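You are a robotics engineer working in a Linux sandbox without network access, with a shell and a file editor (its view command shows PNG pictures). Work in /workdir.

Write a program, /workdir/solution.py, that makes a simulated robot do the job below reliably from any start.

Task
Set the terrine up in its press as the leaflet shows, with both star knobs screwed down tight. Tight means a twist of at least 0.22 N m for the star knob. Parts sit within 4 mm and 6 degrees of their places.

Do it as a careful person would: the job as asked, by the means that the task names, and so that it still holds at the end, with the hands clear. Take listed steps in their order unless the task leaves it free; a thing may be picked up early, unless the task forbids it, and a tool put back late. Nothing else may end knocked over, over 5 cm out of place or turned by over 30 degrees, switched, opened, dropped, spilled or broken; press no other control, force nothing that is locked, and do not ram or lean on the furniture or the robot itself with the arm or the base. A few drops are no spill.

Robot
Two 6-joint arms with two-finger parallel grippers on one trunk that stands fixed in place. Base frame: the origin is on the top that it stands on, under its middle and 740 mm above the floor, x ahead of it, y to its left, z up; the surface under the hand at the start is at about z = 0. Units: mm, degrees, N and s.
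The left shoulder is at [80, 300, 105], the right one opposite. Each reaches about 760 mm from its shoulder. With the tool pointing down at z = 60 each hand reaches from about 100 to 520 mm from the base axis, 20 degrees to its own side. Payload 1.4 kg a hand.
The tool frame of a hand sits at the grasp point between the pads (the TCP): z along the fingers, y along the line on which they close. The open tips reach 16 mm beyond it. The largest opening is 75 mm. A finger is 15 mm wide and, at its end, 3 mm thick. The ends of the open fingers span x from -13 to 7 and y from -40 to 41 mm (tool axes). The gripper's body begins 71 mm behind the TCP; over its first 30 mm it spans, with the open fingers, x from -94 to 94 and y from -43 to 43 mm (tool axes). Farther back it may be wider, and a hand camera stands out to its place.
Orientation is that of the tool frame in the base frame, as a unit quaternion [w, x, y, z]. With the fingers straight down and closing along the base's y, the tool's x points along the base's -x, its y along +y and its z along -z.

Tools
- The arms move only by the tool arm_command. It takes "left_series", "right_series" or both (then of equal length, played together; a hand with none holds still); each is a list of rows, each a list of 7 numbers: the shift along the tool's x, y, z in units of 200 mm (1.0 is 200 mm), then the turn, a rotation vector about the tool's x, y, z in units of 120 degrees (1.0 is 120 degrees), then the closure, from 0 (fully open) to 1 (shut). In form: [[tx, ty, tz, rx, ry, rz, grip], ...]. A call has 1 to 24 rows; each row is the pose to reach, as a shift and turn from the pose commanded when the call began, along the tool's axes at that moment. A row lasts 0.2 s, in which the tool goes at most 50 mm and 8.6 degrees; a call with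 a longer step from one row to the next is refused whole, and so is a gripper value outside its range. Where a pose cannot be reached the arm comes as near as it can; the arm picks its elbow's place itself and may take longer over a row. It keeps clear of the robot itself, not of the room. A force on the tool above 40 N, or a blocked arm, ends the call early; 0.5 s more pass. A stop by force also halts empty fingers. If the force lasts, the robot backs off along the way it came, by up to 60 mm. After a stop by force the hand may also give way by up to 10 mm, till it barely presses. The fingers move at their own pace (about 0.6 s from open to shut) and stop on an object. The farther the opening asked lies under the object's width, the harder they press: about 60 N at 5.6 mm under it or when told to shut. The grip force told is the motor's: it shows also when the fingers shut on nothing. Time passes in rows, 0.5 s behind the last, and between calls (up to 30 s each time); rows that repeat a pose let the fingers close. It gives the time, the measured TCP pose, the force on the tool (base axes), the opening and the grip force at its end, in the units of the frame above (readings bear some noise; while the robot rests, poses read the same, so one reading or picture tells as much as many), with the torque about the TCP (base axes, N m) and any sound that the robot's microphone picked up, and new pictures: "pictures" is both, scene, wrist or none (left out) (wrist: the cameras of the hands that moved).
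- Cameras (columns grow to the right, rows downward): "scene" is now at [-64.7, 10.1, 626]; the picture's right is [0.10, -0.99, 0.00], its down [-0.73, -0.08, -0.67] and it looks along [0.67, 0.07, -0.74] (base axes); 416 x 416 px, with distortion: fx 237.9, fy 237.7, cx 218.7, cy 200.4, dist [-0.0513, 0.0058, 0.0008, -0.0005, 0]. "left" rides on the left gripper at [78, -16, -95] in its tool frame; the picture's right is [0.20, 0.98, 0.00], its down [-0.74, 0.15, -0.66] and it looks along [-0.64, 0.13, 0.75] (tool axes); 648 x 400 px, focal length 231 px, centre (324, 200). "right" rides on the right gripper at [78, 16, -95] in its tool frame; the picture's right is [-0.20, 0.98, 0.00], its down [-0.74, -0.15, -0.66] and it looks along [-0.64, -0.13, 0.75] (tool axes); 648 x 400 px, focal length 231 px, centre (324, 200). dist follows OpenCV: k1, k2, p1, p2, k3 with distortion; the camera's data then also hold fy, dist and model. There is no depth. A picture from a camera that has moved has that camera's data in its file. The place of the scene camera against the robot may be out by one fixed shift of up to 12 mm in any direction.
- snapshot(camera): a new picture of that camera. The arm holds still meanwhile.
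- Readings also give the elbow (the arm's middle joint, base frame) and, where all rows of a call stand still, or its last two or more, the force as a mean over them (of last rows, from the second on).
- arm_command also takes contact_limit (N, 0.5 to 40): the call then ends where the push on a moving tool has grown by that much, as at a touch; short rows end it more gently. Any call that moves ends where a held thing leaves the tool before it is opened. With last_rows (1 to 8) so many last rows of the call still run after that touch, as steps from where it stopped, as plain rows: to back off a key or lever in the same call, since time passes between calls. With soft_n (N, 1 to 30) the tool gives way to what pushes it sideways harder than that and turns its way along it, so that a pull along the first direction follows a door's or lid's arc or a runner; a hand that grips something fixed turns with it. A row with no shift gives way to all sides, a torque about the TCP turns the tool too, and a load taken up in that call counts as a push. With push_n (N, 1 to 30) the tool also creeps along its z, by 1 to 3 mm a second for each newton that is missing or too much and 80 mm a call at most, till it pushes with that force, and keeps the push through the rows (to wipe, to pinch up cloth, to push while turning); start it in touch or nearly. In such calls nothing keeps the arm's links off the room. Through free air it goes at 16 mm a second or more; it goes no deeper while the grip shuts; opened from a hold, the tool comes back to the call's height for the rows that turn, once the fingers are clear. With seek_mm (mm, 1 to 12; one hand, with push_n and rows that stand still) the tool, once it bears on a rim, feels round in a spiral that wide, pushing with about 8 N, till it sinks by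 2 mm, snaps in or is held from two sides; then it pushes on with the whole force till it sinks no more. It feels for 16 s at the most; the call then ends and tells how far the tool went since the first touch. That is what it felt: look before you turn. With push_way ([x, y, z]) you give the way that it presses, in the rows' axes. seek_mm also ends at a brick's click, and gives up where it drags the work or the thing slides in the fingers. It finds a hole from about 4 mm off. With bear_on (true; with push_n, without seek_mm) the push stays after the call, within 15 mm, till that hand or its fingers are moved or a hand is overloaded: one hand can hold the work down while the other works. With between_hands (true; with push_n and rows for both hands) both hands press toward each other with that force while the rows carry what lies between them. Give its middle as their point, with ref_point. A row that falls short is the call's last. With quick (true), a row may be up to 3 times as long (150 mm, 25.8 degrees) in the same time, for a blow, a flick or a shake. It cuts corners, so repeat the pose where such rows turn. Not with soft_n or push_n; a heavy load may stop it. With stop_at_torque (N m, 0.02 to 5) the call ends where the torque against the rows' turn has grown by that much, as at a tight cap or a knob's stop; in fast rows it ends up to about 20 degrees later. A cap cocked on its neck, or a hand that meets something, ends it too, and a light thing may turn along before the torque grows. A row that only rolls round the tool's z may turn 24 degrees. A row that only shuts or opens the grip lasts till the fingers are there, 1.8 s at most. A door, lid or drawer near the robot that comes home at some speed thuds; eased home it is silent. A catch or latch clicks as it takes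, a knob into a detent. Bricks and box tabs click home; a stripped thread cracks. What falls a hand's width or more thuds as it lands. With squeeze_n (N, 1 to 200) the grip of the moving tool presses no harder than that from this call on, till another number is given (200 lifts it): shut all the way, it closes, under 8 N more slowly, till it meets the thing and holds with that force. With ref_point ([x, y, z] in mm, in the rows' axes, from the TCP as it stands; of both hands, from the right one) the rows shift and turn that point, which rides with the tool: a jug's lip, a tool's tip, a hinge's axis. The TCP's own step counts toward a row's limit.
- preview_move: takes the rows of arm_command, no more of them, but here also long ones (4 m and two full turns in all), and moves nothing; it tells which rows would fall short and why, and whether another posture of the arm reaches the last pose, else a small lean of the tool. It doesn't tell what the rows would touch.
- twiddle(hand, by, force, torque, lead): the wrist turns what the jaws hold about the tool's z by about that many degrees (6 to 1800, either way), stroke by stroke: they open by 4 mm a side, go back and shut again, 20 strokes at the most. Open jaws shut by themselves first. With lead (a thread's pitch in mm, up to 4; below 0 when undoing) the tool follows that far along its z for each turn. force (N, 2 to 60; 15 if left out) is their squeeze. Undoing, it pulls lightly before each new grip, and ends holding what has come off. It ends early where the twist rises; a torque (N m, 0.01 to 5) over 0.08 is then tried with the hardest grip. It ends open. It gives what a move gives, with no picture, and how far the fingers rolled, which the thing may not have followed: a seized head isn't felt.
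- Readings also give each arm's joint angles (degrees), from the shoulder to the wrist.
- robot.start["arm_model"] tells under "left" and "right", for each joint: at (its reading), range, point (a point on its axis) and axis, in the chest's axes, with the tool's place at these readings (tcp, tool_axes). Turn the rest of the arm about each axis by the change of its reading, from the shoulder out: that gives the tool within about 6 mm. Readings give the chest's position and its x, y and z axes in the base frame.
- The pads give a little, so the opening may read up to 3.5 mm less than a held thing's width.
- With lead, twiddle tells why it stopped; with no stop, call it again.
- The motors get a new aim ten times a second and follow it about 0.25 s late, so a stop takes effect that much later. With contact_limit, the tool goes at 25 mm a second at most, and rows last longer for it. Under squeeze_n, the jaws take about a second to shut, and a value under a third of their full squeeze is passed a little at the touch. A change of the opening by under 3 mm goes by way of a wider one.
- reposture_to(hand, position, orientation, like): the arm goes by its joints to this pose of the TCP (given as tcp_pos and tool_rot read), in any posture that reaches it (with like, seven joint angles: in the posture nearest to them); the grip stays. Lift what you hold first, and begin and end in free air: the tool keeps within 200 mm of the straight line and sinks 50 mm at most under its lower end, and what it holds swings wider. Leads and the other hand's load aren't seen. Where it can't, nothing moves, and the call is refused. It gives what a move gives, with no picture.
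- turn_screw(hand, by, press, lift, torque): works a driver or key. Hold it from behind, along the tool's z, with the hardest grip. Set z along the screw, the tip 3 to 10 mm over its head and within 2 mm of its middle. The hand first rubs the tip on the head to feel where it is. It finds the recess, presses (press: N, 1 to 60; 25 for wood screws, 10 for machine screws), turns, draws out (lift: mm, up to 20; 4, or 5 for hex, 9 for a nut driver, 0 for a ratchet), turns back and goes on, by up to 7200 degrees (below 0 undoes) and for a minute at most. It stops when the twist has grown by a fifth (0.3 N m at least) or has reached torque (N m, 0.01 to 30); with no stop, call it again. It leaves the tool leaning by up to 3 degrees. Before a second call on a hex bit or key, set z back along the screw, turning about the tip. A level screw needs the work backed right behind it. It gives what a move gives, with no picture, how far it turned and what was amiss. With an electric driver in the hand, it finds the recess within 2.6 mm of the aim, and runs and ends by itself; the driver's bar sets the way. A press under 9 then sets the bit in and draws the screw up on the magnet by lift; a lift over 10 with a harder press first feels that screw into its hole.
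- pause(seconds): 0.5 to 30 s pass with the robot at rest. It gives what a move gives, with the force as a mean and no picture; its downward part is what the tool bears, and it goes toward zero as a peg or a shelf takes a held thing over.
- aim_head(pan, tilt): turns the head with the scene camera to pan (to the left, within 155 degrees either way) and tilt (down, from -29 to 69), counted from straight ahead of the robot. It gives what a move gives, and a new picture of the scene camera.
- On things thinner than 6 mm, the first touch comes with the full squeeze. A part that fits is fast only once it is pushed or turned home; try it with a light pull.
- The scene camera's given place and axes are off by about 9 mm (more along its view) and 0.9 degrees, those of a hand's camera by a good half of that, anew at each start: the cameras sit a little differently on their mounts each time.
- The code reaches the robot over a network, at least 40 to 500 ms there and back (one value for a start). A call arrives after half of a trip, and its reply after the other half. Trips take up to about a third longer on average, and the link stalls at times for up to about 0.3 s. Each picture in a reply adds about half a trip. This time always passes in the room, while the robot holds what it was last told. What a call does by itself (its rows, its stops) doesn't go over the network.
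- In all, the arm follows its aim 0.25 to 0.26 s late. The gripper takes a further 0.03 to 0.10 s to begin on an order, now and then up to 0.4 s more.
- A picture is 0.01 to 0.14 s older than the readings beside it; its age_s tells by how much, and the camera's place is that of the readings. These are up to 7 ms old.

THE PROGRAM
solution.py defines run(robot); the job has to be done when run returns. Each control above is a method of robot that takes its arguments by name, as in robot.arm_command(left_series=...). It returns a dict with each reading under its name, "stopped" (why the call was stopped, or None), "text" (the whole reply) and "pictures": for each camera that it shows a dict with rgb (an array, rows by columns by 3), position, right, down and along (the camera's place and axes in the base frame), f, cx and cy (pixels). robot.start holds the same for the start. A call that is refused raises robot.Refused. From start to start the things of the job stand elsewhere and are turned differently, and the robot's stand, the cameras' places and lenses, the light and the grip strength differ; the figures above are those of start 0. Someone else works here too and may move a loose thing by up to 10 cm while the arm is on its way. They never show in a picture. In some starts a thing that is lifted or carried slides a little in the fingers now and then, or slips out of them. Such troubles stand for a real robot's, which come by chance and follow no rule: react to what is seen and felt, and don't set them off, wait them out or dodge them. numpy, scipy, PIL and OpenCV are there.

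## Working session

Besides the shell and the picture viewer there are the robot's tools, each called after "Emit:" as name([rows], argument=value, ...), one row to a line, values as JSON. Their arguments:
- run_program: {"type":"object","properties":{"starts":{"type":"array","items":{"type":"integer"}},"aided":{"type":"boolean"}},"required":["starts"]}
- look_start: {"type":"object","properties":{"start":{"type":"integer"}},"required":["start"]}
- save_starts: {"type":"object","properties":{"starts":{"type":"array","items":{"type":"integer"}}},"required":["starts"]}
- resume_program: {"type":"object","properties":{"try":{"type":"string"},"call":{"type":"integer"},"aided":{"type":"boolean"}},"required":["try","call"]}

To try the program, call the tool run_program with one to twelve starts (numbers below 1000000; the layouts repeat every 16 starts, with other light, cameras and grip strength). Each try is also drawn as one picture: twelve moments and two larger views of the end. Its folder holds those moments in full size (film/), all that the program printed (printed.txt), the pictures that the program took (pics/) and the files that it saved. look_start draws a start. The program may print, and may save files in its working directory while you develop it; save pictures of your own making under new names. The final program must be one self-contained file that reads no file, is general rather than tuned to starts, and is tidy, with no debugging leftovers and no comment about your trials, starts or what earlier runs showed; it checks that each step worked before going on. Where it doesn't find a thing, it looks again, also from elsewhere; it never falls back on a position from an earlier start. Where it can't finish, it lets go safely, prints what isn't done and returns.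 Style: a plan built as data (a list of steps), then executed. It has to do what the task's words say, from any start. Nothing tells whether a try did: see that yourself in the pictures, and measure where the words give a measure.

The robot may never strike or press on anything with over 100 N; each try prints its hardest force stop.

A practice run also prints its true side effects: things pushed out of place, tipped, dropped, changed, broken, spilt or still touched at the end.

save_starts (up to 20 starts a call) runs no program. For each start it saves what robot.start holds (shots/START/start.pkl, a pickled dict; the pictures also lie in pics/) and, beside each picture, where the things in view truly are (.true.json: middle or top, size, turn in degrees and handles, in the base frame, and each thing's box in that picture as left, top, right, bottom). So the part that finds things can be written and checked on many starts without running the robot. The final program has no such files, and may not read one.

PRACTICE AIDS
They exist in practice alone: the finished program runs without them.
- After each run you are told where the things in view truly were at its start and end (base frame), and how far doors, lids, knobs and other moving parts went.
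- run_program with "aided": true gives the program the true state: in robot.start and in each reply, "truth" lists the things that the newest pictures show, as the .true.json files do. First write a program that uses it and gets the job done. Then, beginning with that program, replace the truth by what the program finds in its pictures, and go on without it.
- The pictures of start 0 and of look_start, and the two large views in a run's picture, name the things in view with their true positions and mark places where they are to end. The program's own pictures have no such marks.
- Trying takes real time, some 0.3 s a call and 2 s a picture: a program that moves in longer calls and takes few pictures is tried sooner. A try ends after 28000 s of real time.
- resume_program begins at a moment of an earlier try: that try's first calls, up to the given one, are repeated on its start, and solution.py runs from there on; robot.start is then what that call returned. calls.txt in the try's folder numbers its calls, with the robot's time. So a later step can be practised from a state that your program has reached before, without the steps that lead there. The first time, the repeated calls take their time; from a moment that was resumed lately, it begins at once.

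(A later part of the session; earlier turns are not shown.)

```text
 [ 3.2 51.4  4.8 -1.3  1.  -9.1]
 [ 0.   0.   0.   0.   0.   0. ]] | mould 16 right | TROUBLE the left arm refused a move: step [[ 2.4 44.3  3.6 -4.2  0.9 -8.2]
 [ 2.4 44.8  3.6 -4.1  1.  -8.2]
 [ 2.5 45.2  3.7 -4.   1.  -8.3]
 [ 2.5 45.6  3.7 -3.9  1.  -8.4]
 [ 2.6 46.1  3.7 -3.7  1.  -8.4]
 [ 2.6 46.5  3.8 -3.6  1.  -8.5]
 [ 2.7 46.9  3.8 -3.4  1.  -8.5]
 [ 2.7 47.3  3.9 -3.3  1.  -8.6]
 [ 2.8 47.6  3.9 -3.2  1.  -8.6]
 [ 2.8 48.   4.  -3.   1.  -8.7]
 [ 2.9 48.3  4.1 -2.9  1.  -8.7]
 [ 2.9 48.7  4.1 -2.7  1.  -8.8]
 [ 3.  49.   4.2 -2.6  1.  -8.8]
 [ 3.  49.3  4.2 -2.5  1.  -8.9]
 [ 3.  49.6  4.3 -2.3  1.  -8.9]
 [ 3.1 49.9  4.3 -2.2  1.  -8.9]
 [ 3.1 50.2  4.4 -2.   1.  -9. ]
 [ 3.2 50.5  4.5 -1.9  1.  -9. ]
 [ 3.2 50.7  4.5 -1.7  1.  -9. ]
 [ 3.2 51.   4.6 -1.6  1.  -9.1]
 [ 3.2 51.2  4.7 -1.5  1.  -9.1]
 [ 3.3 51.4  4.7 -1.3  1.  -9.1]
 [ 0.   0.   0.   0.   0.   0. ]] | plate 18 right | TROUBLE the left arm refused a move: step [[ 2.4 44.5  3.5 -4.2  0.9 -8.2]
 [ 2.4 45.   3.6 -4.1  0.9 -8.3]
 [ 2.5 45.4  3.6 -4.   0.9 -8.3]
 [ 2.6 45.8  3.6 -3.8  0.9 -8.4]
 [ 2.6 46.2  3.7 -3.7  0.9 -8.4]
 [ 2.7 46.6  3.7 -3.6  0.9 -8.5]
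 [ 2.7 47.   3.8 -3.4  0.9 -8.5]
 [ 2.8 47.4  3.8 -3.3  0.9 -8.6]
 [ 2.8 47.8  3.9 -3.2  0.9 -8.7]
 [ 2.9 48.1  3.9 -3.   0.9 -8.7]
 [ 2.9 48.5  4.  -2.9  0.9 -8.7]
 [ 2.9 48.8  4.  -2.7  0.9 -8.8]
 [ 3.  49.1  4.1 -2.6  1.  -8.8]
 [ 3.  49.4  4.2 -2.5  1.  -8.9]
 [ 3.1 49.8  4.2 -2.3  1.  -8.9]
 [ 3.1 50.   4.3 -2.2  1.  -8.9]
 [ 3.1 50.3  4.3 -2.   1.  -9. ]
 [ 3.2 50.6  4.4 -1.9  1.  -9. ]
 [ 3.2 50.8  4.5 -1.8  1.  -9. ]
 [ 3.2 51.1  4.5 -1.6  1.  -9.1]
 [ 3.3 51.3  4.6 -1.5  1.  -9.1]
 [ 3.3 51.5  4.7 -1.3  1.  -9.1]
 [ 0.   0.   0.   0.   0.   0. ]] | plate 18 right | TROUBLE the left arm refused a move: step [[ 2.4 44.6  3.5 -4.2  0.9 -8.2]
 [ 2.5 45.   3.6 -4.1  0.9 -8.2]
 [ 2.5 45.5  3.6 -4.   0.9 -8.3]
 [ 2.6 45.9  3.6 -3.8  0.9 -8.4]
 [ 2.6 46.3  3.7 -3.7  0.9 -8.4]
 [ 2.7 46.7  3.7 -3.6  0.9 -8.5]
 [ 2.7 47.1  3.8 -3.4  0.9 -8.5]
 [ 2.8 47.5  3.8 -3.3  0.9 -8.6]
 [ 2.8 47.8  3.9 -3.2  0.9 -8.6]
 [ 2.9 48.2  3.9 -3.   0.9 -8.7]
 [ 2.9 48.6  4.  -2.9  0.9 -8.7]
 [ 3.  48.9  4.  -2.8  0.9 -8.8]
 [ 3.  49.2  4.1 -2.6  1.  -8.8]
 [ 3.  49.5  4.2 -2.5  1.  -8.9]
 [ 3.1 49.8  4.2 -2.3  1.  -8.9]
 [ 3.1 50.1  4.3 -2.2  1.  -8.9]
 [ 3.2 50.4  4.3 -2.1  1.  -9. ]
 [ 3.2 50.7  4.4 -1.9  1.  -9. ]
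 [ 3.2 50.9  4.5 -1.8  1.  -9. ]
 [ 3.3 51.1  4.5 -1.6  1.  -9.1]
 [ 3.3 51.4  4.6 -1.5  1.  -9.1]
 [ 3.3 51.6  4.7 -1.3  1.  -9.1]
 [ 0.   0.   0.   0.   0.   0. ]] | plate 18 right | TROUBLE the left arm refused a move: step [[ 2.4 44.7  3.5 -4.3  0.9 -8.2]
 [ 2.5 45.1  3.6 -4.1  0.9 -8.2]
 [ 2.5 45.5  3.6 -4.   0.9 -8.3]
 [ 2.6 46.   3.6 -3.9  0.9 -8.4]
 [ 2.6 46.4  3.7 -3.7  0.9 -8.4]
 [ 2.7 46.8  3.7 -3.6  0.9 -8.5]
 [ 2.7 47.2  3.8 -3.5  0.9 -8.5]
 [ 2.8 47.6  3.8 -3.3  0.9 -8.6]
 [ 2.8 47.9  3.9 -3.2  0.9 -8.6]
 [ 2.9 48.3  3.9 -3.1  0.9 -8.7]
 [ 2.9 48.6  4.  -2.9  0.9 -8.7]
 [ 3.  49.   4.  -2.8  0.9 -8.8]
 [ 3.  49.3  4.1 -2.6  1.  -8.8]
 [ 3.1 49.6  4.2 -2.5  1.  -8.9]
 [ 3.1 49.9  4.2 -2.4  1.  -8.9]
 [ 3.1 50.2  4.3 -2.2  1.  -8.9]
 [ 3.2 50.5  4.3 -2.1  1.  -9. ]
 [ 3.2 50.7  4.4 -1.9  1.  -9. ]
 [ 3.2 51.   4.5 -1.8  1.  -9. ]
 [ 3.3 51.2  4.5 -1.6  1.  -9.1]
 [ 3.3 51.5  4.6 -1.5  1.  -9.1]
 [ 3.3 51.7  4.7 -1.4  1.  -9.1]
 [ 0.   0.   0.   0.   0.   0. ]] | plate 18 right | TROUBLE the left arm refused a move: step [[ 2.4 44.7  3.5 -4.3  0.9 -8.2]
 [ 2.5 45.2  3.6 -4.1  0.9 -8.2]
 [ 2.6 45.6  3.6 -4.   0.9 -8.3]
 [ 2.6 46.   3.6 -3.9  0.9 -8.4]
 [ 2.7 46.4  3.7 -3.7  0.9 -8.4]
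 [ 2.7 46.8  3.7 -3.6  0.9 -8.5]
 [ 2.8 47.2  3.8 -3.5  0.9 -8.5]
 [ 2.8 47.6  3.8 -3.3  0.9 -8.6]
 [ 2.9 48.   3.9 -3.2  0.9 -8.6]
 [ 2.9 48.3  3.9 -3.1  1.  -8.7]
 [ 3.  48.7  4.  -2.9  1.  -8.7]
 [ 3.  49.   4.  -2.8  1.  -8.8]
 [ 3.  49.3  4.1 -2.6  1.  -8.8]
 [ 3.1 49.6  4.2 -2.5  1.  -8.9]
 [ 3.1 49.9  4.2 -2.4  1.  -8.9]
 [ 3.2 50.2  4.3 -2.2  1.  -8.9]
 [ 3.2 50.5  4.3 -2.1  1.  -9. ]
 [ 3.2 50.8  4.4 -1.9  1.  -9. ]
 [ 3.3 51.   4.5 -1.8  1.  -9. ]
 [ 3.3 51.3  4.5 -1.7  1.  -9.1]
 [ 3.3 51.5  4.6 -1.5  1.  -9.1]
 [ 3.3 51.7  4.7 -1.4  1.  -9.1]
 [ 0.   0.   0.   0.   0.   0. ]] | block 18 right | TROUBLE the left arm refused a move: step [[ 2.5 44.8  3.5 -4.3  0.9 -8.2]
 [ 2.5 45.2  3.6 -4.1  0.9 -8.2]
 [ 2.6 45.6  3.6 -4.   0.9 -8.3]
 [ 2.6 46.1  3.6 -3.9  0.9 -8.4]
 [ 2.7 46.5  3.7 -3.7  0.9 -8.4]
 [ 2.7 46.9  3.7 -3.6  0.9 -8.5]
 [ 2.8 47.3  3.8 -3.5  0.9 -8.5]
 [ 2.8 47.6  3.8 -3.3  0.9 -8.6]
 [ 2.9 48.   3.9 -3.2  1.  -8.6]
 [ 2.9 48.3  3.9 -3.1  1.  -8.7]
 [ 3.  48.7  4.  -2.9  1.  -8.7]
 [ 3.  49.   4.  -2.8  1.  -8.8]
 [ 3.1 49.3  4.1 -2.7  1.  -8.8]
 [ 3.1 49.7  4.2 -2.5  1.  -8.9]
 [ 3.1 50.   4.2 -2.4  1.  -8.9]
 [ 3.2 50.2  4.3 -2.2  1.  -8.9]
 [ 3.2 50.5  4.3 -2.1  1.  -9. ]
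 [ 3.2 50.8  4.4 -1.9  1.  -9. ]
 [ 3.3 51.   4.5 -1.8  1.  -9. ]
 [ 3.3 51.3  4.5 -1.7  1.  -9.1]
 [ 3.3 51.5  4.6 -1.5  1.  -9.1]
 [ 3.4 51.7  4.7 -1.4  1.  -9.1]
 [ 0.   0.   0.   0.   0.   0. ]] | block 18 right | TROUBLE the left arm refused a move: step [[ 2.5 44.8  3.5 -4.3  0.9 -8.2]
 [ 2.5 45.2  3.6 -4.1  0.9 -8.2]
 [ 2.6 45.6  3.6 -4.   0.9 -8.3]
 [ 2.6 46.1  3.6 -3.9  0.9 -8.4]
 [ 2.7 46.5  3.7 -3.7  0.9 -8.4]
 [ 2.7 46.9  3.7 -3.6  0.9 -8.5]
 [ 2.8 47.3  3.8 -3.5  0.9 -8.5]
 [ 2.8 47.6  3.8 -3.3  0.9 -8.6]
 [ 2.9 48.   3.9 -3.2  1.  -8.6]
 [ 2.9 48.3  3.9 -3.1  1.  -8.7]
 [ 3.  48.7  4.  -2.9  1.  -8.7]
 [ 3.  49.   4.  -2.8  1.  -8.8]
 [ 3.1 49.3  4.1 -2.7  1.  -8.8]
 [ 3.1 49.7  4.2 -2.5  1.  -8.9]
 [ 3.1 50.   4.2 -2.4  1.  -8.9]
 [ 3.2 50.2  4.3 -2.2  1.  -8.9]
 [ 3.2 50.5  4.3 -2.1  1.  -9. ]
 [ 3.2 50.8  4.4 -1.9  1.  -9. ]
 [ 3.3 51.   4.5 -1.8  1.  -9. ]
 [ 3.3 51.3  4.5 -1.7  1.  -9.1]
 [ 3.3 51.5  4.6 -1.5  1.  -9.1]
 [ 3.4 51.7  4.7 -1.4  1.  -9.1]
 [ 0.   0.   0.   0.   0.   0. ]] | block 18 right | TROUBLE the left arm refused a move: step [[ 2.5 44.8  3.5 -4.3  0.9 -8.2]
 [ 2.5 45.2  3.6 -4.1  0.9 -8.2]
 [ 2.6 45.6  3.6 -4.   0.9 -8.3]
 [ 2.6 46.1  3.6 -3.9  0.9 -8.4]
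 [ 2.7 46.5  3.7 -3.7  0.9 -8.4]
 [ 2.7 46.9  3.7 -3.6  0.9 -8.5]
 [ 2.8 47.3  3.8 -3.5  0.9 -8.5]
 [ 2.8 47.6  3.8 -3.3  0.9 -8.6]
 [ 2.9 48.   3.9 -3.2  1.  -8.6]
 [ 2.9 48.3  3.9 -3.1  1.  -8.7]
 [ 3.  48.7  4.  -2.9  1.  -8.7]
 [ 3.  49.   4.  -2.8  1.  -8.8]
 [ 3.1 49.3  4.1 -2.7  1.  -8.8]
 [ 3.1 49.7  4.2 -2.5  1.  -8.9]
 [ 3.1 50.   4.2 -2.4  1.  -8.9]
 [ 3.2 50.2  4.3 -2.2  1.  -8.9]
 [ 3.2 50.5  4.3 -2.1  1.  -9. ]
 [ 3.2 50.8  4.4 -1.9  1.  -9. ]
 [ 3.3 51.   4.5 -1.8  1.  -9. ]
 [ 3.3 51.3  4.5 -1.7  1.  -9.1]
 [ 3.3 51.5  4.6 -1.5  1.  -9.1]
 [ 3.4 51.7  4.7 -1.4  1.  -9.1]
 [ 0.   0.   0.   0.   0.   0. ]] | block 18 right | TROUBLE the left arm refused a move: step [[ 2.5 44.8  3.5 -4.3  0.9 -8.2]
 [ 2.5 45.2  3.6 -4.1  0.9 -8.2]
 [ 2.6 45.6  3.6 -4.   0.9 -8.3]
 [ 2.6 46.1  3.6 -3.9  0.9 -8.4]
 [ 2.7 46.5  3.7 -3.7  0.9 -8.4]
 [ 2.7 46.9  3.7 -3.6  0.9 -8.5]
 [ 2.8 47.3  3.8 -3.5  0.9 -8.5]
 [ 2.8 47.6  3.8 -3.3  0.9 -8.6]
 [ 2.9 48.   3.9 -3.2  1.  -8.6]
 [ 2.9 48.3  3.9 -3.1  1.  -8.7]
 [ 3.  48.7  4.  -2.9  1.  -8.7]
 [ 3.  49.   4.  -2.8  1.  -8.8]
 [ 3.1 49.3  4.1 -2.7  1.  -8.8]
 [ 3.1 49.7  4.2 -2.5  1.  -8.9]
 [ 3.1 50.   4.2 -2.4  1.  -8.9]
 [ 3.2 50.2  4.3 -2.2  1.  -8.9]
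 [ 3.2 50.5  4.3 -2.1  1.  -9. ]
 [ 3.2 50.8  4.4 -1.9  1.  -9. ]
 [ 3.3 51.   4.5 -1.8  1.  -9. ]
 [ 3.3 51.3  4.5 -1.7  1.  -9.1]
 [ 3.3 51.5  4.6 -1.5  1.  -9.1]
 [ 3.4 51.7  4.7 -1.4  1.  -9.1]
 [ 0.   0.   0.   0.   0.   0. ]] | block 15 right | TROUBLE the left arm refused a move: step [[ 2.5 44.8  3.5 -4.3  0.9 -8.2]
 [ 2.5 45.2  3.6 -4.1  0.9 -8.2]
 [ 2.6 45.6  3.6 -4.   0.9 -8.3]
 [ 2.6 46.1  3.6 -3.9  0.9 -8.4]
 [ 2.7 46.5  3.7 -3.7  0.9 -8.4]
 [ 2.7 46.9  3.7 -3.6  0.9 -8.5]
 [ 2.8 47.3  3.8 -3.5  0.9 -8.5]
 [ 2.8 47.6  3.8 -3.3  0.9 -8.6]
 [ 2.9 48.   3.9 -3.2  1.  -8.6]
 [ 2.9 48.3  3.9 -3.1  1.  -8.7]
 [ 3.  48.7  4.  -2.9  1.  -8.7]
 [ 3.  49.   4.  -2.8  1.  -8.8]
 [ 3.1 49.3  4.1 -2.7  1.  -8.8]
 [ 3.1 49.7  4.2 -2.5  1.  -8.9]
 [ 3.1 50.   4.2 -2.4  1.  -8.9]
 [ 3.2 50.2  4.3 -2.2  1.  -8.9]
 [ 3.2 50.5  4.3 -2.1  1.  -9. ]
 [ 3.2 50.8  4.4 -1.9  1.  -9. ]
 [ 3.3 51.   4.5 -1.8  1.  -9. ]
 [ 3.3 51.3  4.5 -1.7  1.  -9.1]
 [ 3.3 51.5  4.6 -1.5  1.  -9.1]
 [ 3.4 51.7  4.7 -1.4  1.  -9.1]
 [ 0.   0.   0.   0.   0.   0. ]] | block 15 right | TROUBLE the left arm refused a move: step [[ 2.5 44.8  3.5 -4.3  0.9 -8.2]
 [ 2.5 45.2  3.6 -4.1  0.9 -8.2]
 [ 2.6 45.6  3.6 -4.   0.9 -8.3]
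 [ 2.6 46.1  3.6 -3.9  0.9 -8.4]
 [ 2.7 46.5  3.7 -3.7  0.9 -8.4]
 [ 2.7 46.9  3.7 -3.6  0.9 -8.5]
 [ 2.8 47.3  3.8 -3.5  0.9 -8.5]
 [ 2.8 47.6  3.8 -3.3  0.9 -8.6]
 [ 2.9 48.   3.9 -3.2  1.  -8.6]
 [ 2.9 48.3  3.9 -3.1  1.  -8.7]
 [ 3.  48.7  4.  -2.9  1.  -8.7]
 [ 3.  49.   4.  -2.8  1.  -8.8]
 [ 3.1 49.3  4.1 -2.7  1.  -8.8]
 [ 3.1 49.7  4.2 -2.5  1.  -8.9]
 [ 3.1 50.   4.2 -2.4  1.  -8.9]
 [ 3.2 50.2  4.3 -2.2  1.  -8.9]
 [ 3.2 50.5  4.3 -2.1  1.  -9. ]
 [ 3.2 50.8  4.4 -1.9  1.  -9. ]
 [ 3.3 51.   4.5 -1.8  1.  -9. ]
 [ 3.3 51.3  4.5 -1.7  1.  -9.1]
 [ 3.3 51.5  4.6 -1.5  1.  -9.1]
 [ 3.4 51.7  4.7 -1.4  1.  -9.1]
 [ 0.   0.   0.   0.   0.   0. ]] | block 15 right | TROUBLE the left arm refused a move: step [[ 2.5 44.8  3.5 -4.3  0.9 -8.2]
 [ 2.5 45.2  3.6 -4.1  0.9 -8.2]
 [ 2.6 45.6  3.6 -4.   0.9 -8.3]
 [ 2.6 46.1  3.6 -3.9  0.9 -8.4]
 [ 2.7 46.5  3.7 -3.7  0.9 -8.4]
 [ 2.7 46.9  3.7 -3.6  0.9 -8.5]
 [ 2.8 47.3  3.8 -3.5  0.9 -8.5]
 [ 2.8 47.6  3.8 -3.3  0.9 -8.6]
 [ 2.9 48.   3.9 -3.2  1.  -8.6]
 [ 2.9 48.3  3.9 -3.1  1.  -8.7]
 [ 3.  48.7  4.  -2.9  1.  -8.7]
 [ 3.  49.   4.  -2.8  1.  -8.8]
 [ 3.1 49.3  4.1 -2.7  1.  -8.8]
 [ 3.1 49.7  4.2 -2.5  1.  -8.9]
 [ 3.1 50.   4.2 -2.4  1.  -8.9]
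 [ 3.2 50.2  4.3 -2.2  1.  -8.9]
 [ 3.2 50.5  4.3 -2.1  1.  -9. ]
 [ 3.2 50.8  4.4 -1.9  1.  -9. ]
 [ 3.3 51.   4.5 -1.8  1.  -9. ]
 [ 3.3 51.3  4.5 -1.7  1.  -9.1]
 [ 3.3 51.5  4.6 -1.5  1.  -9.1]
 [ 3.4 51.7  4.7 -1.4  1.  -9.1]
 [ 0.   0.   0.   0.   0.   0. ]] | block 15 right | TROUBLE the left arm refused a move: step [[ 2.5 44.8  3.5 -4.3  0.9 -8.2]
 [ 2.5 45.2  3.6 -4.1  0.9 -8.2]
 [ 2.6 45.6  3.6 -4.   0.9 -8.3]
 [ 2.6 46.1  3.6 -3.9  0.9 -8.4]
 [ 2.7 46.5  3.7 -3.7  0.9 -8.4]
 [ 2.7 46.9  3.7 -3.6  0.9 -8.5]
 [ 2.8 47.3  3.8 -3.5  0.9 -8.5]
 [ 2.8 47.6  3.8 -3.3  0.9 -8.6]
 [ 2.9 48.   3.9 -3.2  1.  -8.6]
 [ 2.9 48.3  3.9 -3.1  1.  -8.7]
 [ 3.  48.7  4.  -2.9  1.  -8.7]
 [ 3.  49.   4.  -2.8  1.  -8.8]
 [ 3.1 49.3  4.1 -2.7  1.  -8.8]
 [ 3.1 49.7  4.2 -2.5  1.  -8.9]
 [ 3.1 50.   4.2 -2.4  1.  -8.9]
 [ 3.2 50.2  4.3 -2.2  1.  -8.9]
 [ 3.2 50.5  4.3 -2.1  1.  -9. ]
 [ 3.2 50.8  4.4 -1.9  1.  -9. ]
 [ 3.3 51.   4.5 -1.8  1.  -9. ]
 [ 3.3 51.3  4.5 -1.7  1.  -9.1]
 [ 3.3 51.5  4.6 -1.5  1.  -9.1]
 [ 3.4 51.7  4.7 -1.4  1.  -9.1]
 [ 0.   0.   0.   0.   0.   0. ]] | bar inf None | bar relay inf [150. 140.] 60 | knob 17 right | TROUBLE the left arm refused a move: step [[ 2.5 44.8  3.5 -4.3  0.9 -8.2]
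 [ 2.5 45.2  3.6 -4.1  0.9 -8.2]
 [ 2.6 45.6  3.6 -4.   0.9 -8.3]
 [ 2.6 46.1  3.6 -3.9  0.9 -8.4]
 [ 2.7 46.5  3.7 -3.7  0.9 -8.4]
 [ 2.7 46.9  3.7 -3.6  0.9 -8.5]
 [ 2.8 47.3  3.8 -3.5  0.9 -8.5]
 [ 2.8 47.6  3.8 -3.3  0.9 -8.6]
 [ 2.9 48.   3.9 -3.2  1.  -8.6]
 [ 2.9 48.3  3.9 -3.1  1.  -8.7]
 [ 3.  48.7  4.  -2.9  1.  -8.7]
 [ 3.  49.   4.  -2.8  1.  -8.8]
 [ 3.1 49.3  4.1 -2.7  1.  -8.8]
 [ 3.1 49.7  4.2 -2.5  1.  -8.9]
 [ 3.1 50.   4.2 -2.4  1.  -8.9]
 [ 3.2 50.2  4.3 -2.2  1.  -8.9]
 [ 3.2 50.5  4.3 -2.1  1.  -9. ]
 [ 3.2 50.8  4.4 -1.9  1.  -9. ]
 [ 3.3 51.   4.5 -1.8  1.  -9. ]
 [ 3.3 51.3  4.5 -1.7  1.  -9.1]
 [ 3.3 51.5  4.6 -1.5  1.  -9.1]
 [ 3.4 51.7  4.7 -1.4  1.  -9.1]
 [ 0.   0.   0.   0.   0.   0. ]] | knob 17 right | TROUBLE the left arm refused a move: step [[ 2.5 44.8  3.5 -4.3  0.9 -8.2]
 [ 2.5 45.2  3.6 -4.1  0.9 -8.2]
 [ 2.6 45.6  3.6 -4.   0.9 -8.3]
 [ 2.6 46.1  3.6 -3.9  0.9 -8.4]
 [ 2.7 46.5  3.7 -3.7  0.9 -8.4]
 [ 2.7 46.9  3.7 -3.6  0.9 -8.5]
 [ 2.8 47.3  3.8 -3.5  0.9 -8.5]
 [ 2.8 47.6  3.8 -3.3  0.9 -8.6]
 [ 2.9 48.   3.9 -3.2  1.  -8.6]
 [ 2.9 48.3  3.9 -3.1  1.  -8.7]
 [ 3.  48.7  4.  -2.9  1.  -8.7]
 [ 3.  49.   4.  -2.8  1.  -8.8]
 [ 3.1 49.3  4.1 -2.7  1.  -8.8]
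 [ 3.1 49.7  4.2 -2.5  1.  -8.9]
 [ 3.1 50.   4.2 -2.4  1.  -8.9]
 [ 3.2 50.2  4.3 -2.2  1.  -8.9]
 [ 3.2 50.5  4.3 -2.1  1.  -9. ]
 [ 3.2 50.8  4.4 -1.9  1.  -9. ]
 [ 3.3 51.   4.5 -1.8  1.  -9. ]
 [ 3.3 51.3  4.5 -1.7  1.  -9.1]
 [ 3.3 51.5  4.6 -1.5  1.  -9.1]
 [ 3.4 51.7  4.7 -1.4  1.  -9.1]
 [ 0.   0.   0.   0.   0.   0. ]] | knob 17 right | TROUBLE the left arm refused a move: step [[ 2.5 44.8  3.5 -4.3  0.9 -8.2]
 [ 2.5 45.2  3.6 -4.1  0.9 -8.2]
 [ 2.6 45.6  3.6 -4.   0.9 -8.3]
 [ 2.6 46.1  3.6 -3.9  0.9 -8.4]
 [ 2.7 46.5  3.7 -3.7  0.9 -8.4]
 [ 2.7 46.9  3.7 -3.6  0.9 -8.5]
 [ 2.8 47.3  3.8 -3.5  0.9 -8.5]
 [ 2.8 47.6  3.8 -3.3  0.9 -8.6]
 [ 2.9 48.   3.9 -3.2  1.  -8.6]
 [ 2.9 48.3  3.9 -3.1  1.  -8.7]
 [ 3.  48.7  4.  -2.9  1.  -8.7]
 [ 3.  49.   4.  -2.8  1.  -8.8]
 [ 3.1 49.3  4.1 -2.7  1.  -8.8]
 [ 3.1 49.7  4.2 -2.5  1.  -8.9]
 [ 3.1 50.   4.2 -2.4  1.  -8.9]
 [ 3.2 50.2  4.3 -2.2  1.  -8.9]
 [ 3.2 50.5  4.3 -2.1  1.  -9. ]
 [ 3.2 50.8  4.4 -1.9  1.  -9. ]
 [ 3.3 51.   4.5 -1.8  1.  -9. ]
 [ 3.3 51.3  4.5 -1.7  1.  -9.1]
 [ 3.3 51.5  4.6 -1.5  1.  -9.1]
 [ 3.4 51.7  4.7 -1.4  1.  -9.1]
< truncated lines 398-1491 >
...0.5   3.4  -5.    1.   -9.4]
 [  3.3  51.1   3.5  -4.8   1.   -9.5]
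 [  3.4  51.7   3.5  -4.6   1.   -9.6]
 [  3.5  52.2   3.5  -4.4   1.   -9.6]
 [  3.6  52.8   3.6  -4.3   1.   -9.7]
 [  3.7  53.3   3.6  -4.1   1.   -9.8]
 [  3.8  53.9   3.7  -3.9   1.   -9.9]
 [  3.8  54.4   3.8  -3.7   1.  -10. ]
 [  3.9  54.9   3.8  -3.5   1.  -10. ]
 [  4.   55.3   3.9  -3.3   1.  -10.1]
 [  4.1  55.8   3.9  -3.2   1.  -10.1]
 [  4.1  56.2   4.   -3.    1.  -10.2]
 [  4.2  56.6   4.1  -2.8   1.  -10.3]
 [  4.3  57.    4.1  -2.6   1.  -10.3]
 [  4.3  57.4   4.2  -2.4   1.  -10.3]
 [  4.4  57.8   4.3  -2.2   1.  -10.4]
 [  4.4  58.1   4.4  -2.    1.  -10.4]
 [  4.5  58.4   4.4  -1.8   1.  -10.5]
 [  4.5  58.7   4.5  -1.6   1.  -10.5]
 [  4.6  59.    4.6  -1.4   1.  -10.5]
 [  0.    0.    0.    0.    0.    0. ]] | plate 18 right | TROUBLE the left arm refused a move: step [[  3.3  50.5   3.2  -5.    1.   -9.4]
 [  3.4  51.1   3.3  -4.8   1.   -9.5]
 [  3.5  51.7   3.3  -4.6   1.   -9.6]
 [  3.6  52.3   3.4  -4.4   1.   -9.7]
 [  3.6  52.9   3.4  -4.3   1.   -9.7]
 [  3.7  53.4   3.5  -4.1   1.   -9.8]
 [  3.8  53.9   3.5  -3.9   1.   -9.9]
 [  3.9  54.4   3.6  -3.7   1.  -10. ]
 [  4.   54.9   3.6  -3.5   1.  -10. ]
 [  4.   55.4   3.7  -3.3   1.  -10.1]
 [  4.1  55.8   3.8  -3.2   1.  -10.1]
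 [  4.2  56.2   3.8  -3.    1.  -10.2]
 [  4.3  56.7   3.9  -2.8   1.  -10.3]
 [  4.3  57.1   4.   -2.6   1.  -10.3]
 [  4.4  57.4   4.1  -2.4   1.  -10.4]
 [  4.4  57.8   4.1  -2.2   1.  -10.4]
 [  4.5  58.1   4.2  -2.    1.  -10.4]
 [  4.6  58.5   4.3  -1.8   1.  -10.5]
 [  4.6  58.8   4.4  -1.6   1.  -10.5]
 [  4.7  59.1   4.5  -1.4   1.  -10.5]
 [  0.    0.    0.    0.    0.    0. ]] | plate 18 right | TROUBLE the left arm refused a move: step [[  3.4  50.6   3.1  -5.    1.   -9.4]
 [  3.5  51.2   3.2  -4.8   1.   -9.5]
 [  3.6  51.8   3.2  -4.6   1.   -9.6]
 [  3.6  52.3   3.3  -4.4   1.   -9.7]
 [  3.7  52.9   3.3  -4.3   1.   -9.7]
 [  3.8  53.4   3.4  -4.1   1.   -9.8]
 [  3.9  53.9   3.4  -3.9   1.   -9.9]
 [  4.   54.4   3.5  -3.7   1.  -10. ]
 [  4.1  54.9   3.6  -3.5   1.  -10. ]
 [  4.2  55.4   3.6  -3.3   1.  -10.1]
 [  4.2  55.8   3.7  -3.2   1.  -10.1]
 [  4.3  56.3   3.8  -3.    1.  -10.2]
 [  4.4  56.7   3.9  -2.8   1.  -10.3]
 [  4.5  57.1   3.9  -2.6   1.  -10.3]
 [  4.5  57.5   4.   -2.4   1.  -10.4]
 [  4.6  57.8   4.1  -2.2   1.  -10.4]
 [  4.6  58.2   4.2  -2.    1.  -10.4]
 [  4.7  58.5   4.3  -1.8   1.  -10.5]
 [  4.8  58.8   4.3  -1.6   1.  -10.5]
 [  4.8  59.1   4.4  -1.5   1.  -10.5]
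 [  0.    0.    0.    0.    0.    0. ]] | plate 18 right | TROUBLE the left arm refused a move: step [[  3.5  50.6   3.1  -5.    1.   -9.4]
 [  3.6  51.2   3.2  -4.8   1.   -9.5]
 [  3.7  51.8   3.2  -4.6   1.   -9.6]
 [  3.8  52.3   3.3  -4.4   1.   -9.7]
 [  3.9  52.9   3.3  -4.3   1.   -9.7]
 [  4.   53.4   3.4  -4.1   1.   -9.8]
 [  4.   53.9   3.4  -3.9   1.   -9.9]
 [  4.1  54.4   3.5  -3.7   1.  -10. ]
 [  4.2  54.9   3.6  -3.5   1.  -10. ]
 [  4.3  55.4   3.6  -3.3   1.  -10.1]
 [  4.4  55.8   3.7  -3.2   1.  -10.2]
 [  4.4  56.3   3.8  -3.    1.  -10.2]
 [  4.5  56.7   3.8  -2.8   1.  -10.3]
 [  4.6  57.1   3.9  -2.6   1.  -10.3]
 [  4.6  57.4   4.   -2.4   1.  -10.4]
 [  4.7  57.8   4.1  -2.2   1.  -10.4]
 [  4.8  58.1   4.2  -2.    1.  -10.4]
 [  4.8  58.5   4.2  -1.8   1.  -10.5]
 [  4.9  58.8   4.3  -1.6   1.  -10.5]
 [  4.9  59.1   4.4  -1.4   1.  -10.5]
 [  0.    0.    0.    0.    0.    0. ]] | plate 18 right | TROUBLE the left arm refused a move: step [[  3.6  50.6   3.1  -4.9   1.   -9.4]
 [  3.7  51.2   3.1  -4.8   1.   -9.5]
 [  3.8  51.8   3.2  -4.6   1.   -9.6]
 [  3.9  52.4   3.2  -4.4   1.   -9.7]
 [  4.   52.9   3.3  -4.2   1.   -9.8]
 [  4.   53.4   3.4  -4.1   1.   -9.8]
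 [  4.1  53.9   3.4  -3.9   1.   -9.9]
 [  4.2  54.4   3.5  -3.7   1.  -10. ]
 [  4.3  54.9   3.5  -3.5   1.  -10. ]
 [  4.3  55.4   3.6  -3.3   1.  -10.1]
 [  4.4  55.8   3.7  -3.2   1.  -10.2]
 [  4.5  56.3   3.8  -3.    1.  -10.2]
 [  4.6  56.7   3.8  -2.8   1.  -10.3]
 [  4.6  57.1   3.9  -2.6   1.  -10.3]
 [  4.7  57.4   4.   -2.4   1.  -10.4]
 [  4.7  57.8   4.1  -2.2   1.  -10.4]
 [  4.8  58.1   4.1  -2.    1.  -10.4]
 [  4.8  58.5   4.2  -1.8   1.  -10.5]
 [  4.9  58.8   4.3  -1.6   1.  -10.5]
 [  4.9  59.    4.4  -1.4   1.  -10.5]
 [  0.    0.    0.    0.    0.    0. ]] | block 14 right | TROUBLE the left arm refused a move: step [[  3.6  50.6   3.1  -4.9   1.   -9.4]
 [  3.7  51.2   3.1  -4.8   1.   -9.5]
 [  3.8  51.8   3.2  -4.6   1.   -9.6]
 [  3.9  52.4   3.2  -4.4   1.   -9.7]
 [  4.   52.9   3.3  -4.2   1.   -9.8]
 [  4.   53.4   3.3  -4.1   1.   -9.8]
 [  4.1  54.    3.4  -3.9   1.   -9.9]
 [  4.2  54.5   3.5  -3.7   1.  -10. ]
 [  4.3  54.9   3.5  -3.5   1.  -10. ]
 [  4.3  55.4   3.6  -3.3   1.  -10.1]
 [  4.4  55.8   3.7  -3.1   1.  -10.2]
 [  4.5  56.3   3.7  -3.    1.  -10.2]
 [  4.6  56.7   3.8  -2.8   1.  -10.3]
 [  4.6  57.1   3.9  -2.6   1.  -10.3]
 [  4.7  57.4   4.   -2.4   1.  -10.4]
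 [  4.7  57.8   4.1  -2.2   1.  -10.4]
 [  4.8  58.1   4.1  -2.    1.  -10.4]
 [  4.8  58.5   4.2  -1.8   1.  -10.5]
 [  4.9  58.8   4.3  -1.6   1.  -10.5]
 [  4.9  59.    4.4  -1.4   1.  -10.5]
 [  0.    0.    0.    0.    0.    0. ]] | block 14 right | TROUBLE the left arm refused a move: step [[  3.6  50.7   3.1  -4.9   1.   -9.4]
 [  3.7  51.3   3.1  -4.8   1.   -9.5]
 [  3.8  51.8   3.2  -4.6   1.   -9.6]
 [  3.9  52.4   3.2  -4.4   1.   -9.7]
 [  4.   52.9   3.3  -4.2   1.   -9.8]
 [  4.   53.5   3.3  -4.1   1.   -9.8]
 [  4.1  54.    3.4  -3.9   1.   -9.9]
 [  4.2  54.5   3.5  -3.7   1.  -10. ]
 [  4.3  54.9   3.5  -3.5   1.  -10. ]
 [  4.4  55.4   3.6  -3.3   1.  -10.1]
 [  4.4  55.9   3.7  -3.1   1.  -10.2]
 [  4.5  56.3   3.7  -3.    1.  -10.2]
 [  4.6  56.7   3.8  -2.8   1.  -10.3]
 [  4.6  57.1   3.9  -2.6   1.  -10.3]
 [  4.7  57.4   4.   -2.4   1.  -10.4]
 [  4.7  57.8   4.   -2.2   1.  -10.4]
 [  4.8  58.1   4.1  -2.    1.  -10.4]
 [  4.8  58.5   4.2  -1.8   1.  -10.5]
 [  4.9  58.8   4.3  -1.6   1.  -10.5]
 [  4.9  59.    4.4  -1.4   1.  -10.5]
 [  0.    0.    0.    0.    0.    0. ]] | block 14 right | TROUBLE the left arm refused a move: step [[  3.6  50.7   3.1  -4.9   1.   -9.4]
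 [  3.7  51.3   3.1  -4.7   1.   -9.5]
 [  3.8  51.9   3.2  -4.6   1.   -9.6]
 [  3.9  52.4   3.2  -4.4   1.   -9.7]
 [  4.   53.    3.3  -4.2   1.   -9.8]
 [  4.   53.5   3.3  -4.    1.   -9.8]
 [  4.1  54.    3.4  -3.9   1.   -9.9]
 [  4.2  54.5   3.4  -3.7   1.  -10. ]
 [  4.3  55.    3.5  -3.5   1.  -10. ]
 [  4.4  55.4   3.6  -3.3   1.  -10.1]
 [  4.4  55.9   3.6  -3.1   1.  -10.2]
 [  4.5  56.3   3.7  -3.    1.  -10.2]
 [  4.6  56.7   3.8  -2.8   1.  -10.3]
 [  4.6  57.1   3.9  -2.6   1.  -10.3]
 [  4.7  57.5   3.9  -2.4   1.  -10.4]
 [  4.7  57.8   4.   -2.2   1.  -10.4]
 [  4.8  58.1   4.1  -2.    1.  -10.4]
 [  4.8  58.5   4.2  -1.8   1.  -10.5]
 [  4.9  58.8   4.3  -1.6   1.  -10.5]
 [  4.9  59.    4.4  -1.4   1.  -10.5]
 [  0.    0.    0.    0.    0.    0. ]] | block 14 right | TROUBLE the left arm refused a move: step [[  3.6  50.7   3.1  -4.9   1.   -9.4]
 [  3.7  51.3   3.1  -4.7   1.   -9.5]
 [  3.8  51.9   3.2  -4.6   1.   -9.6]
 [  3.9  52.4   3.2  -4.4   1.   -9.7]
 [  4.   53.    3.3  -4.2   1.   -9.8]
 [  4.1  53.5   3.3  -4.    1.   -9.8]
 [  4.1  54.    3.4  -3.9   1.   -9.9]
 [  4.2  54.5   3.4  -3.7   1.  -10. ]
 [  4.3  55.    3.5  -3.5   1.  -10. ]
 [  4.4  55.4   3.6  -3.3   1.  -10.1]
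 [  4.4  55.9   3.6  -3.1   1.  -10.2]
 [  4.5  56.3   3.7  -3.    1.  -10.2]
 [  4.6  56.7   3.8  -2.8   1.  -10.3]
 [  4.6  57.1   3.9  -2.6   1.  -10.3]
 [  4.7  57.5   3.9  -2.4   1.  -10.4]
 [  4.7  57.8   4.   -2.2   1.  -10.4]
 [  4.8  58.1   4.1  -2.    1.  -10.4]
 [  4.8  58.5   4.2  -1.8   1.  -10.5]
 [  4.9  58.8   4.3  -1.6   1.  -10.5]
 [  4.9  59.    4.4  -1.4   1.  -10.5]
 [  0.    0.    0.    0.    0.    0. ]] | block 15 right | TROUBLE the left arm refused a move: step [[  3.6  50.7   3.1  -4.9   1.   -9.4]
 [  3.7  51.3   3.1  -4.7   1.   -9.5]
 [  3.8  51.9   3.1  -4.6   1.   -9.6]
 [  3.9  52.5   3.2  -4.4   1.   -9.7]
 [  4.   53.    3.2  -4.2   1.   -9.8]
 [  4.1  53.5   3.3  -4.    1.   -9.8]
 [  4.1  54.    3.4  -3.9   1.   -9.9]
 [  4.2  54.5   3.4  -3.7   1.  -10. ]
 [  4.3  55.    3.5  -3.5   1.  -10. ]
 [  4.4  55.4   3.6  -3.3   1.  -10.1]
 [  4.4  55.9   3.6  -3.1   1.  -10.2]
 [  4.5  56.3   3.7  -2.9   1.  -10.2]
 [  4.6  56.7   3.8  -2.8   1.  -10.3]
 [  4.6  57.1   3.8  -2.6   1.  -10.3]
 [  4.7  57.5   3.9  -2.4   1.  -10.4]
 [  4.7  57.8   4.   -2.2   1.  -10.4]
 [  4.8  58.1   4.1  -2.    1.  -10.4]
 [  4.8  58.5   4.2  -1.8   1.  -10.5]
 [  4.9  58.8   4.3  -1.6   1.  -10.5]
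 [  4.9  59.    4.4  -1.4   1.  -10.5]
 [  0.    0.    0.    0.    0.    0. ]] | block 15 right | TROUBLE the left arm refused a move: step [[  3.6  50.8   3.   -4.9   1.   -9.4]
 [  3.7  51.4   3.1  -4.7   1.   -9.5]
 [  3.8  51.9   3.1  -4.6   1.   -9.6]
 [  3.9  52.5   3.2  -4.4   1.   -9.7]
 [  4.   53.    3.2  -4.2   1.   -9.8]
 [  4.1  53.5   3.3  -4.    1.   -9.8]
 [  4.1  54.    3.4  -3.9   1.   -9.9]
 [  4.2  54.5   3.4  -3.7   1.  -10. ]
 [  4.3  55.    3.5  -3.5   1.  -10. ]
 [  4.4  55.4   3.5  -3.3   1.  -10.1]
 [  4.4  55.9   3.6  -3.1   1.  -10.2]
 [  4.5  56.3   3.7  -2.9   1.  -10.2]
 [  4.6  56.7   3.8  -2.8   1.  -10.3]
 [  4.6  57.1   3.8  -2.6   1.  -10.3]
 [  4.7  57.5   3.9  -2.4   1.  -10.4]
 [  4.7  57.8   4.   -2.2   1.  -10.4]
 [  4.8  58.2   4.1  -2.    1.  -10.4]
 [  4.8  58.5   4.2  -1.8   1.  -10.5]
 [  4.9  58.8   4.3  -1.6   1.  -10.5]
 [  4.9  59.    4.3  -1.4   1.  -10.5]
 [  0.    0.    0.    0.    0.    0. ]] | block 15 right | TROUBLE the left arm refused a move: step [[  3.6  50.8   3.   -4.9   1.   -9.4]
 [  3.7  51.4   3.1  -4.7   1.   -9.5]
 [  3.8  51.9   3.1  -4.5   1.   -9.6]
 [  3.9  52.5   3.2  -4.4   1.   -9.7]
 [  4.   53.    3.2  -4.2   1.   -9.8]
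 [  4.1  53.5   3.3  -4.    1.   -9.8]
 [  4.1  54.    3.3  -3.8   1.   -9.9]
 [  4.2  54.5   3.4  -3.7   1.  -10. ]
 [  4.3  55.    3.5  -3.5   1.  -10. ]
 [  4.4  55.5   3.5  -3.3   1.  -10.1]
 [  4.4  55.9   3.6  -3.1   1.  -10.2]
 [  4.5  56.3   3.7  -2.9   1.  -10.2]
 [  4.6  56.7   3.7  -2.8   1.  -10.3]
 [  4.6  57.1   3.8  -2.6   1.  -10.3]
 [  4.7  57.5   3.9  -2.4   1.  -10.4]
 [  4.7  57.8   4.   -2.2   1.  -10.4]
 [  4.8  58.2   4.1  -2.    1.  -10.4]
 [  4.8  58.5   4.2  -1.8   1.  -10.5]
 [  4.9  58.8   4.2  -1.6   1.  -10.5]
 [  4.9  59.    4.3  -1.4   1.  -10.5]
 [  0.    0.    0.    0.    0.    0. ]] | block 15 right | TROUBLE the left arm refused a move: step [[  3.6  50.8   3.   -4.9   1.   -9.4]
 [  3.7  51.4   3.1  -4.7   1.   -9.5]
 [  3.8  52.    3.1  -4.5   1.   -9.6]
 [  3.9  52.5   3.2  -4.4   1.   -9.7]
 [  4.   53.    3.2  -4.2   1.   -9.8]
 [  4.1  53.6   3.3  -4.    1.   -9.8]
 [  4.1  54.1   3.3  -3.8   1.   -9.9]
 [  4.2  54.5   3.4  -3.7   1.  -10. ]
 [  4.3  55.    3.5  -3.5   1.  -10. ]
 [  4.4  55.5   3.5  -3.3   1.  -10.1]
 [  4.4  55.9   3.6  -3.1   1.  -10.2]
 [  4.5  56.3   3.7  -2.9   1.  -10.2]
 [  4.6  56.7   3.7  -2.8   1.  -10.3]
 [  4.6  57.1   3.8  -2.6   1.  -10.3]
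 [  4.7  57.5   3.9  -2.4   1.  -10.4]
 [  4.7  57.8   4.   -2.2   1.  -10.4]
 [  4.8  58.2   4.1  -2.    1.  -10.4]
 [  4.8  58.5   4.1  -1.8   1.  -10.5]
 [  4.9  58.8   4.2  -1.6   1.  -10.5]
 [  4.9  59.    4.3  -1.4   1.  -10.5]
 [  0.    0.    0.    0.    0.    0. ]] | bar 26 right | TROUBLE the left arm refused a move: step [[  3.6  50.8   3.   -4.9   1.   -9.4]
 [  3.7  51.4   3.1  -4.7   1.   -9.5]
 [  3.8  52.    3.1  -4.5   1.   -9.6]
 [  3.9  52.5   3.2  -4.4   1.   -9.7]
 [  4.   53.1   3.2  -4.2   1.   -9.8]
 [  4.1  53.6   3.3  -4.    1.   -9.8]
 [  4.2  54.1   3.3  -3.8   1.   -9.9]
 [  4.2  54.6   3.4  -3.7   1.  -10. ]
 [  4.3  55.    3.4  -3.5   1.  -10. ]
 [  4.4  55.5   3.5  -3.3   1.  -10.1]
 [  4.4  55.9   3.6  -3.1   1.  -10.2]
 [  4.5  56.3   3.7  -2.9   1.  -10.2]
 [  4.6  56.7   3.7  -2.8   1.  -10.3]
 [  4.6  57.1   3.8  -2.6   1.  -10.3]
 [  4.7  57.5   3.9  -2.4   1.  -10.4]
 [  4.7  57.8   4.   -2.2   1.  -10.4]
 [  4.8  58.2   4.   -2.    1.  -10.4]
 [  4.8  58.5   4.1  -1.8   1.  -10.5]
 [  4.9  58.8   4.2  -1.6   1.  -10.5]
 [  4.9  59.    4.3  -1.4   1.  -10.5]
 [  0.    0.    0.    0.    0.    0. ]] | bar 26 right | TROUBLE the left arm refused a move: step [[  3.7  50.9   3.   -4.9   1.   -9.5]
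 [  3.7  51.4   3.   -4.7   1.   -9.5]
 [  3.8  52.    3.1  -4.5   1.   -9.6]
 [  3.9  52.5   3.1  -4.4   1.   -9.7]
 [  4.   53.1   3.2  -4.2   1.   -9.8]
 [  4.1  53.6   3.2  -4.    1.   -9.9]
 [  4.2  54.1   3.3  -3.8   1.   -9.9]
 [  4.2  54.6   3.4  -3.7   1.  -10. ]
 [  4.3  55.    3.4  -3.5   1.  -10.1]
 [  4.4  55.5   3.5  -3.3   1.  -10.1]
 [  4.4  55.9   3.6  -3.1   1.  -10.2]
 [  4.5  56.3   3.6  -2.9   1.  -10.2]
 [  4.6  56.7   3.7  -2.7   1.  -10.3]
 [  4.6  57.1   3.8  -2.6   1.  -10.3]
 [  4.7  57.5   3.9  -2.4   1.  -10.4]
 [  4.7  57.8   4.   -2.2   1.  -10.4]
 [  4.8  58.2   4.   -2.    1.  -10.4]
 [  4.8  58.5   4.1  -1.8   1.  -10.5]
 [  4.9  58.8   4.2  -1.6   1.  -10.5]
 [  4.9  59.    4.3  -1.4   1.  -10.5]
 [  0.    0.    0.    0.    0.    0. ]] | bar 26 right | TROUBLE the left arm refused a move: step [[  3.7  50.9   3.   -4.9   1.   -9.5]
 [  3.7  51.5   3.   -4.7   1.   -9.5]
 [  3.8  52.    3.1  -4.5   1.   -9.6]
 [  3.9  52.6   3.1  -4.4   1.   -9.7]
 [  4.   53.1   3.2  -4.2   1.   -9.8]
 [  4.1  53.6   3.2  -4.    1.   -9.9]
 [  4.2  54.1   3.3  -3.8   1.   -9.9]
 [  4.2  54.6   3.4  -3.6   1.  -10. ]
 [  4.3  55.    3.4  -3.5   1.  -10.1]
 [  4.4  55.5   3.5  -3.3   1.  -10.1]
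 [  4.4  55.9   3.6  -3.1   1.  -10.2]
 [  4.5  56.3   3.6  -2.9   1.  -10.2]
 [  4.6  56.7   3.7  -2.7   1.  -10.3]
 [  4.6  57.1   3.8  -2.6   1.  -10.3]
 [  4.7  57.5   3.9  -2.4   1.  -10.4]
 [  4.8  57.8   3.9  -2.2   1.  -10.4]
 [  4.8  58.2   4.   -2.    1.  -10.4]
 [  4.9  58.5   4.1  -1.8   1.  -10.5]
 [  4.9  58.8   4.2  -1.6   1.  -10.5]
 [  4.9  59.    4.3  -1.4   0.9 -10.5]
 [  0.    0.    0.    0.    0.    0. ]] | bar 26 right | TROUBLE the left arm refused a move: step [[  3.7  50.9   3.   -4.9   1.   -9.5]
 [  3.8  51.5   3.   -4.7   1.   -9.5]
 [  3.8  52.    3.1  -4.5   1.   -9.6]
 [  3.9  52.6   3.1  -4.3   1.   -9.7]
 [  4.   53.1   3.2  -4.2   1.   -9.8]
 [  4.1  53.6   3.2  -4.    1.   -9.9]
 [  4.2  54.1   3.3  -3.8   1.   -9.9]
 [  4.2  54.6   3.3  -3.6   1.  -10. ]
 [  4.3  55.1   3.4  -3.5   1.  -10.1]
 [  4.4  55.5   3.5  -3.3   1.  -10.1]
 [  4.5  55.9   3.5  -3.1   1.  -10.2]
 [  4.5  56.3   3.6  -2.9   1.  -10.2]
 [  4.6  56.7   3.7  -2.7   1.  -10.3]
 [  4.6  57.1   3.8  -2.6   1.  -10.3]
 [  4.7  57.5   3.8  -2.4   1.  -10.4]
 [  4.8  57.8   3.9  -2.2   1.  -10.4]
 [  4.8  58.2   4.   -2.    1.  -10.4]
 [  4.9  58.5   4.1  -1.8   0.9 -10.5]
 [  4.9  58.8   4.2  -1.6   0.9 -10.5]
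 [  4.9  59.    4.3  -1.4   0.9 -10.5]
 [  0.    0.    0.    0.    0.    0. ]] | knob 17 left | knob 17 right | == start 15 calls 122 rows 1098 cpu 7
```

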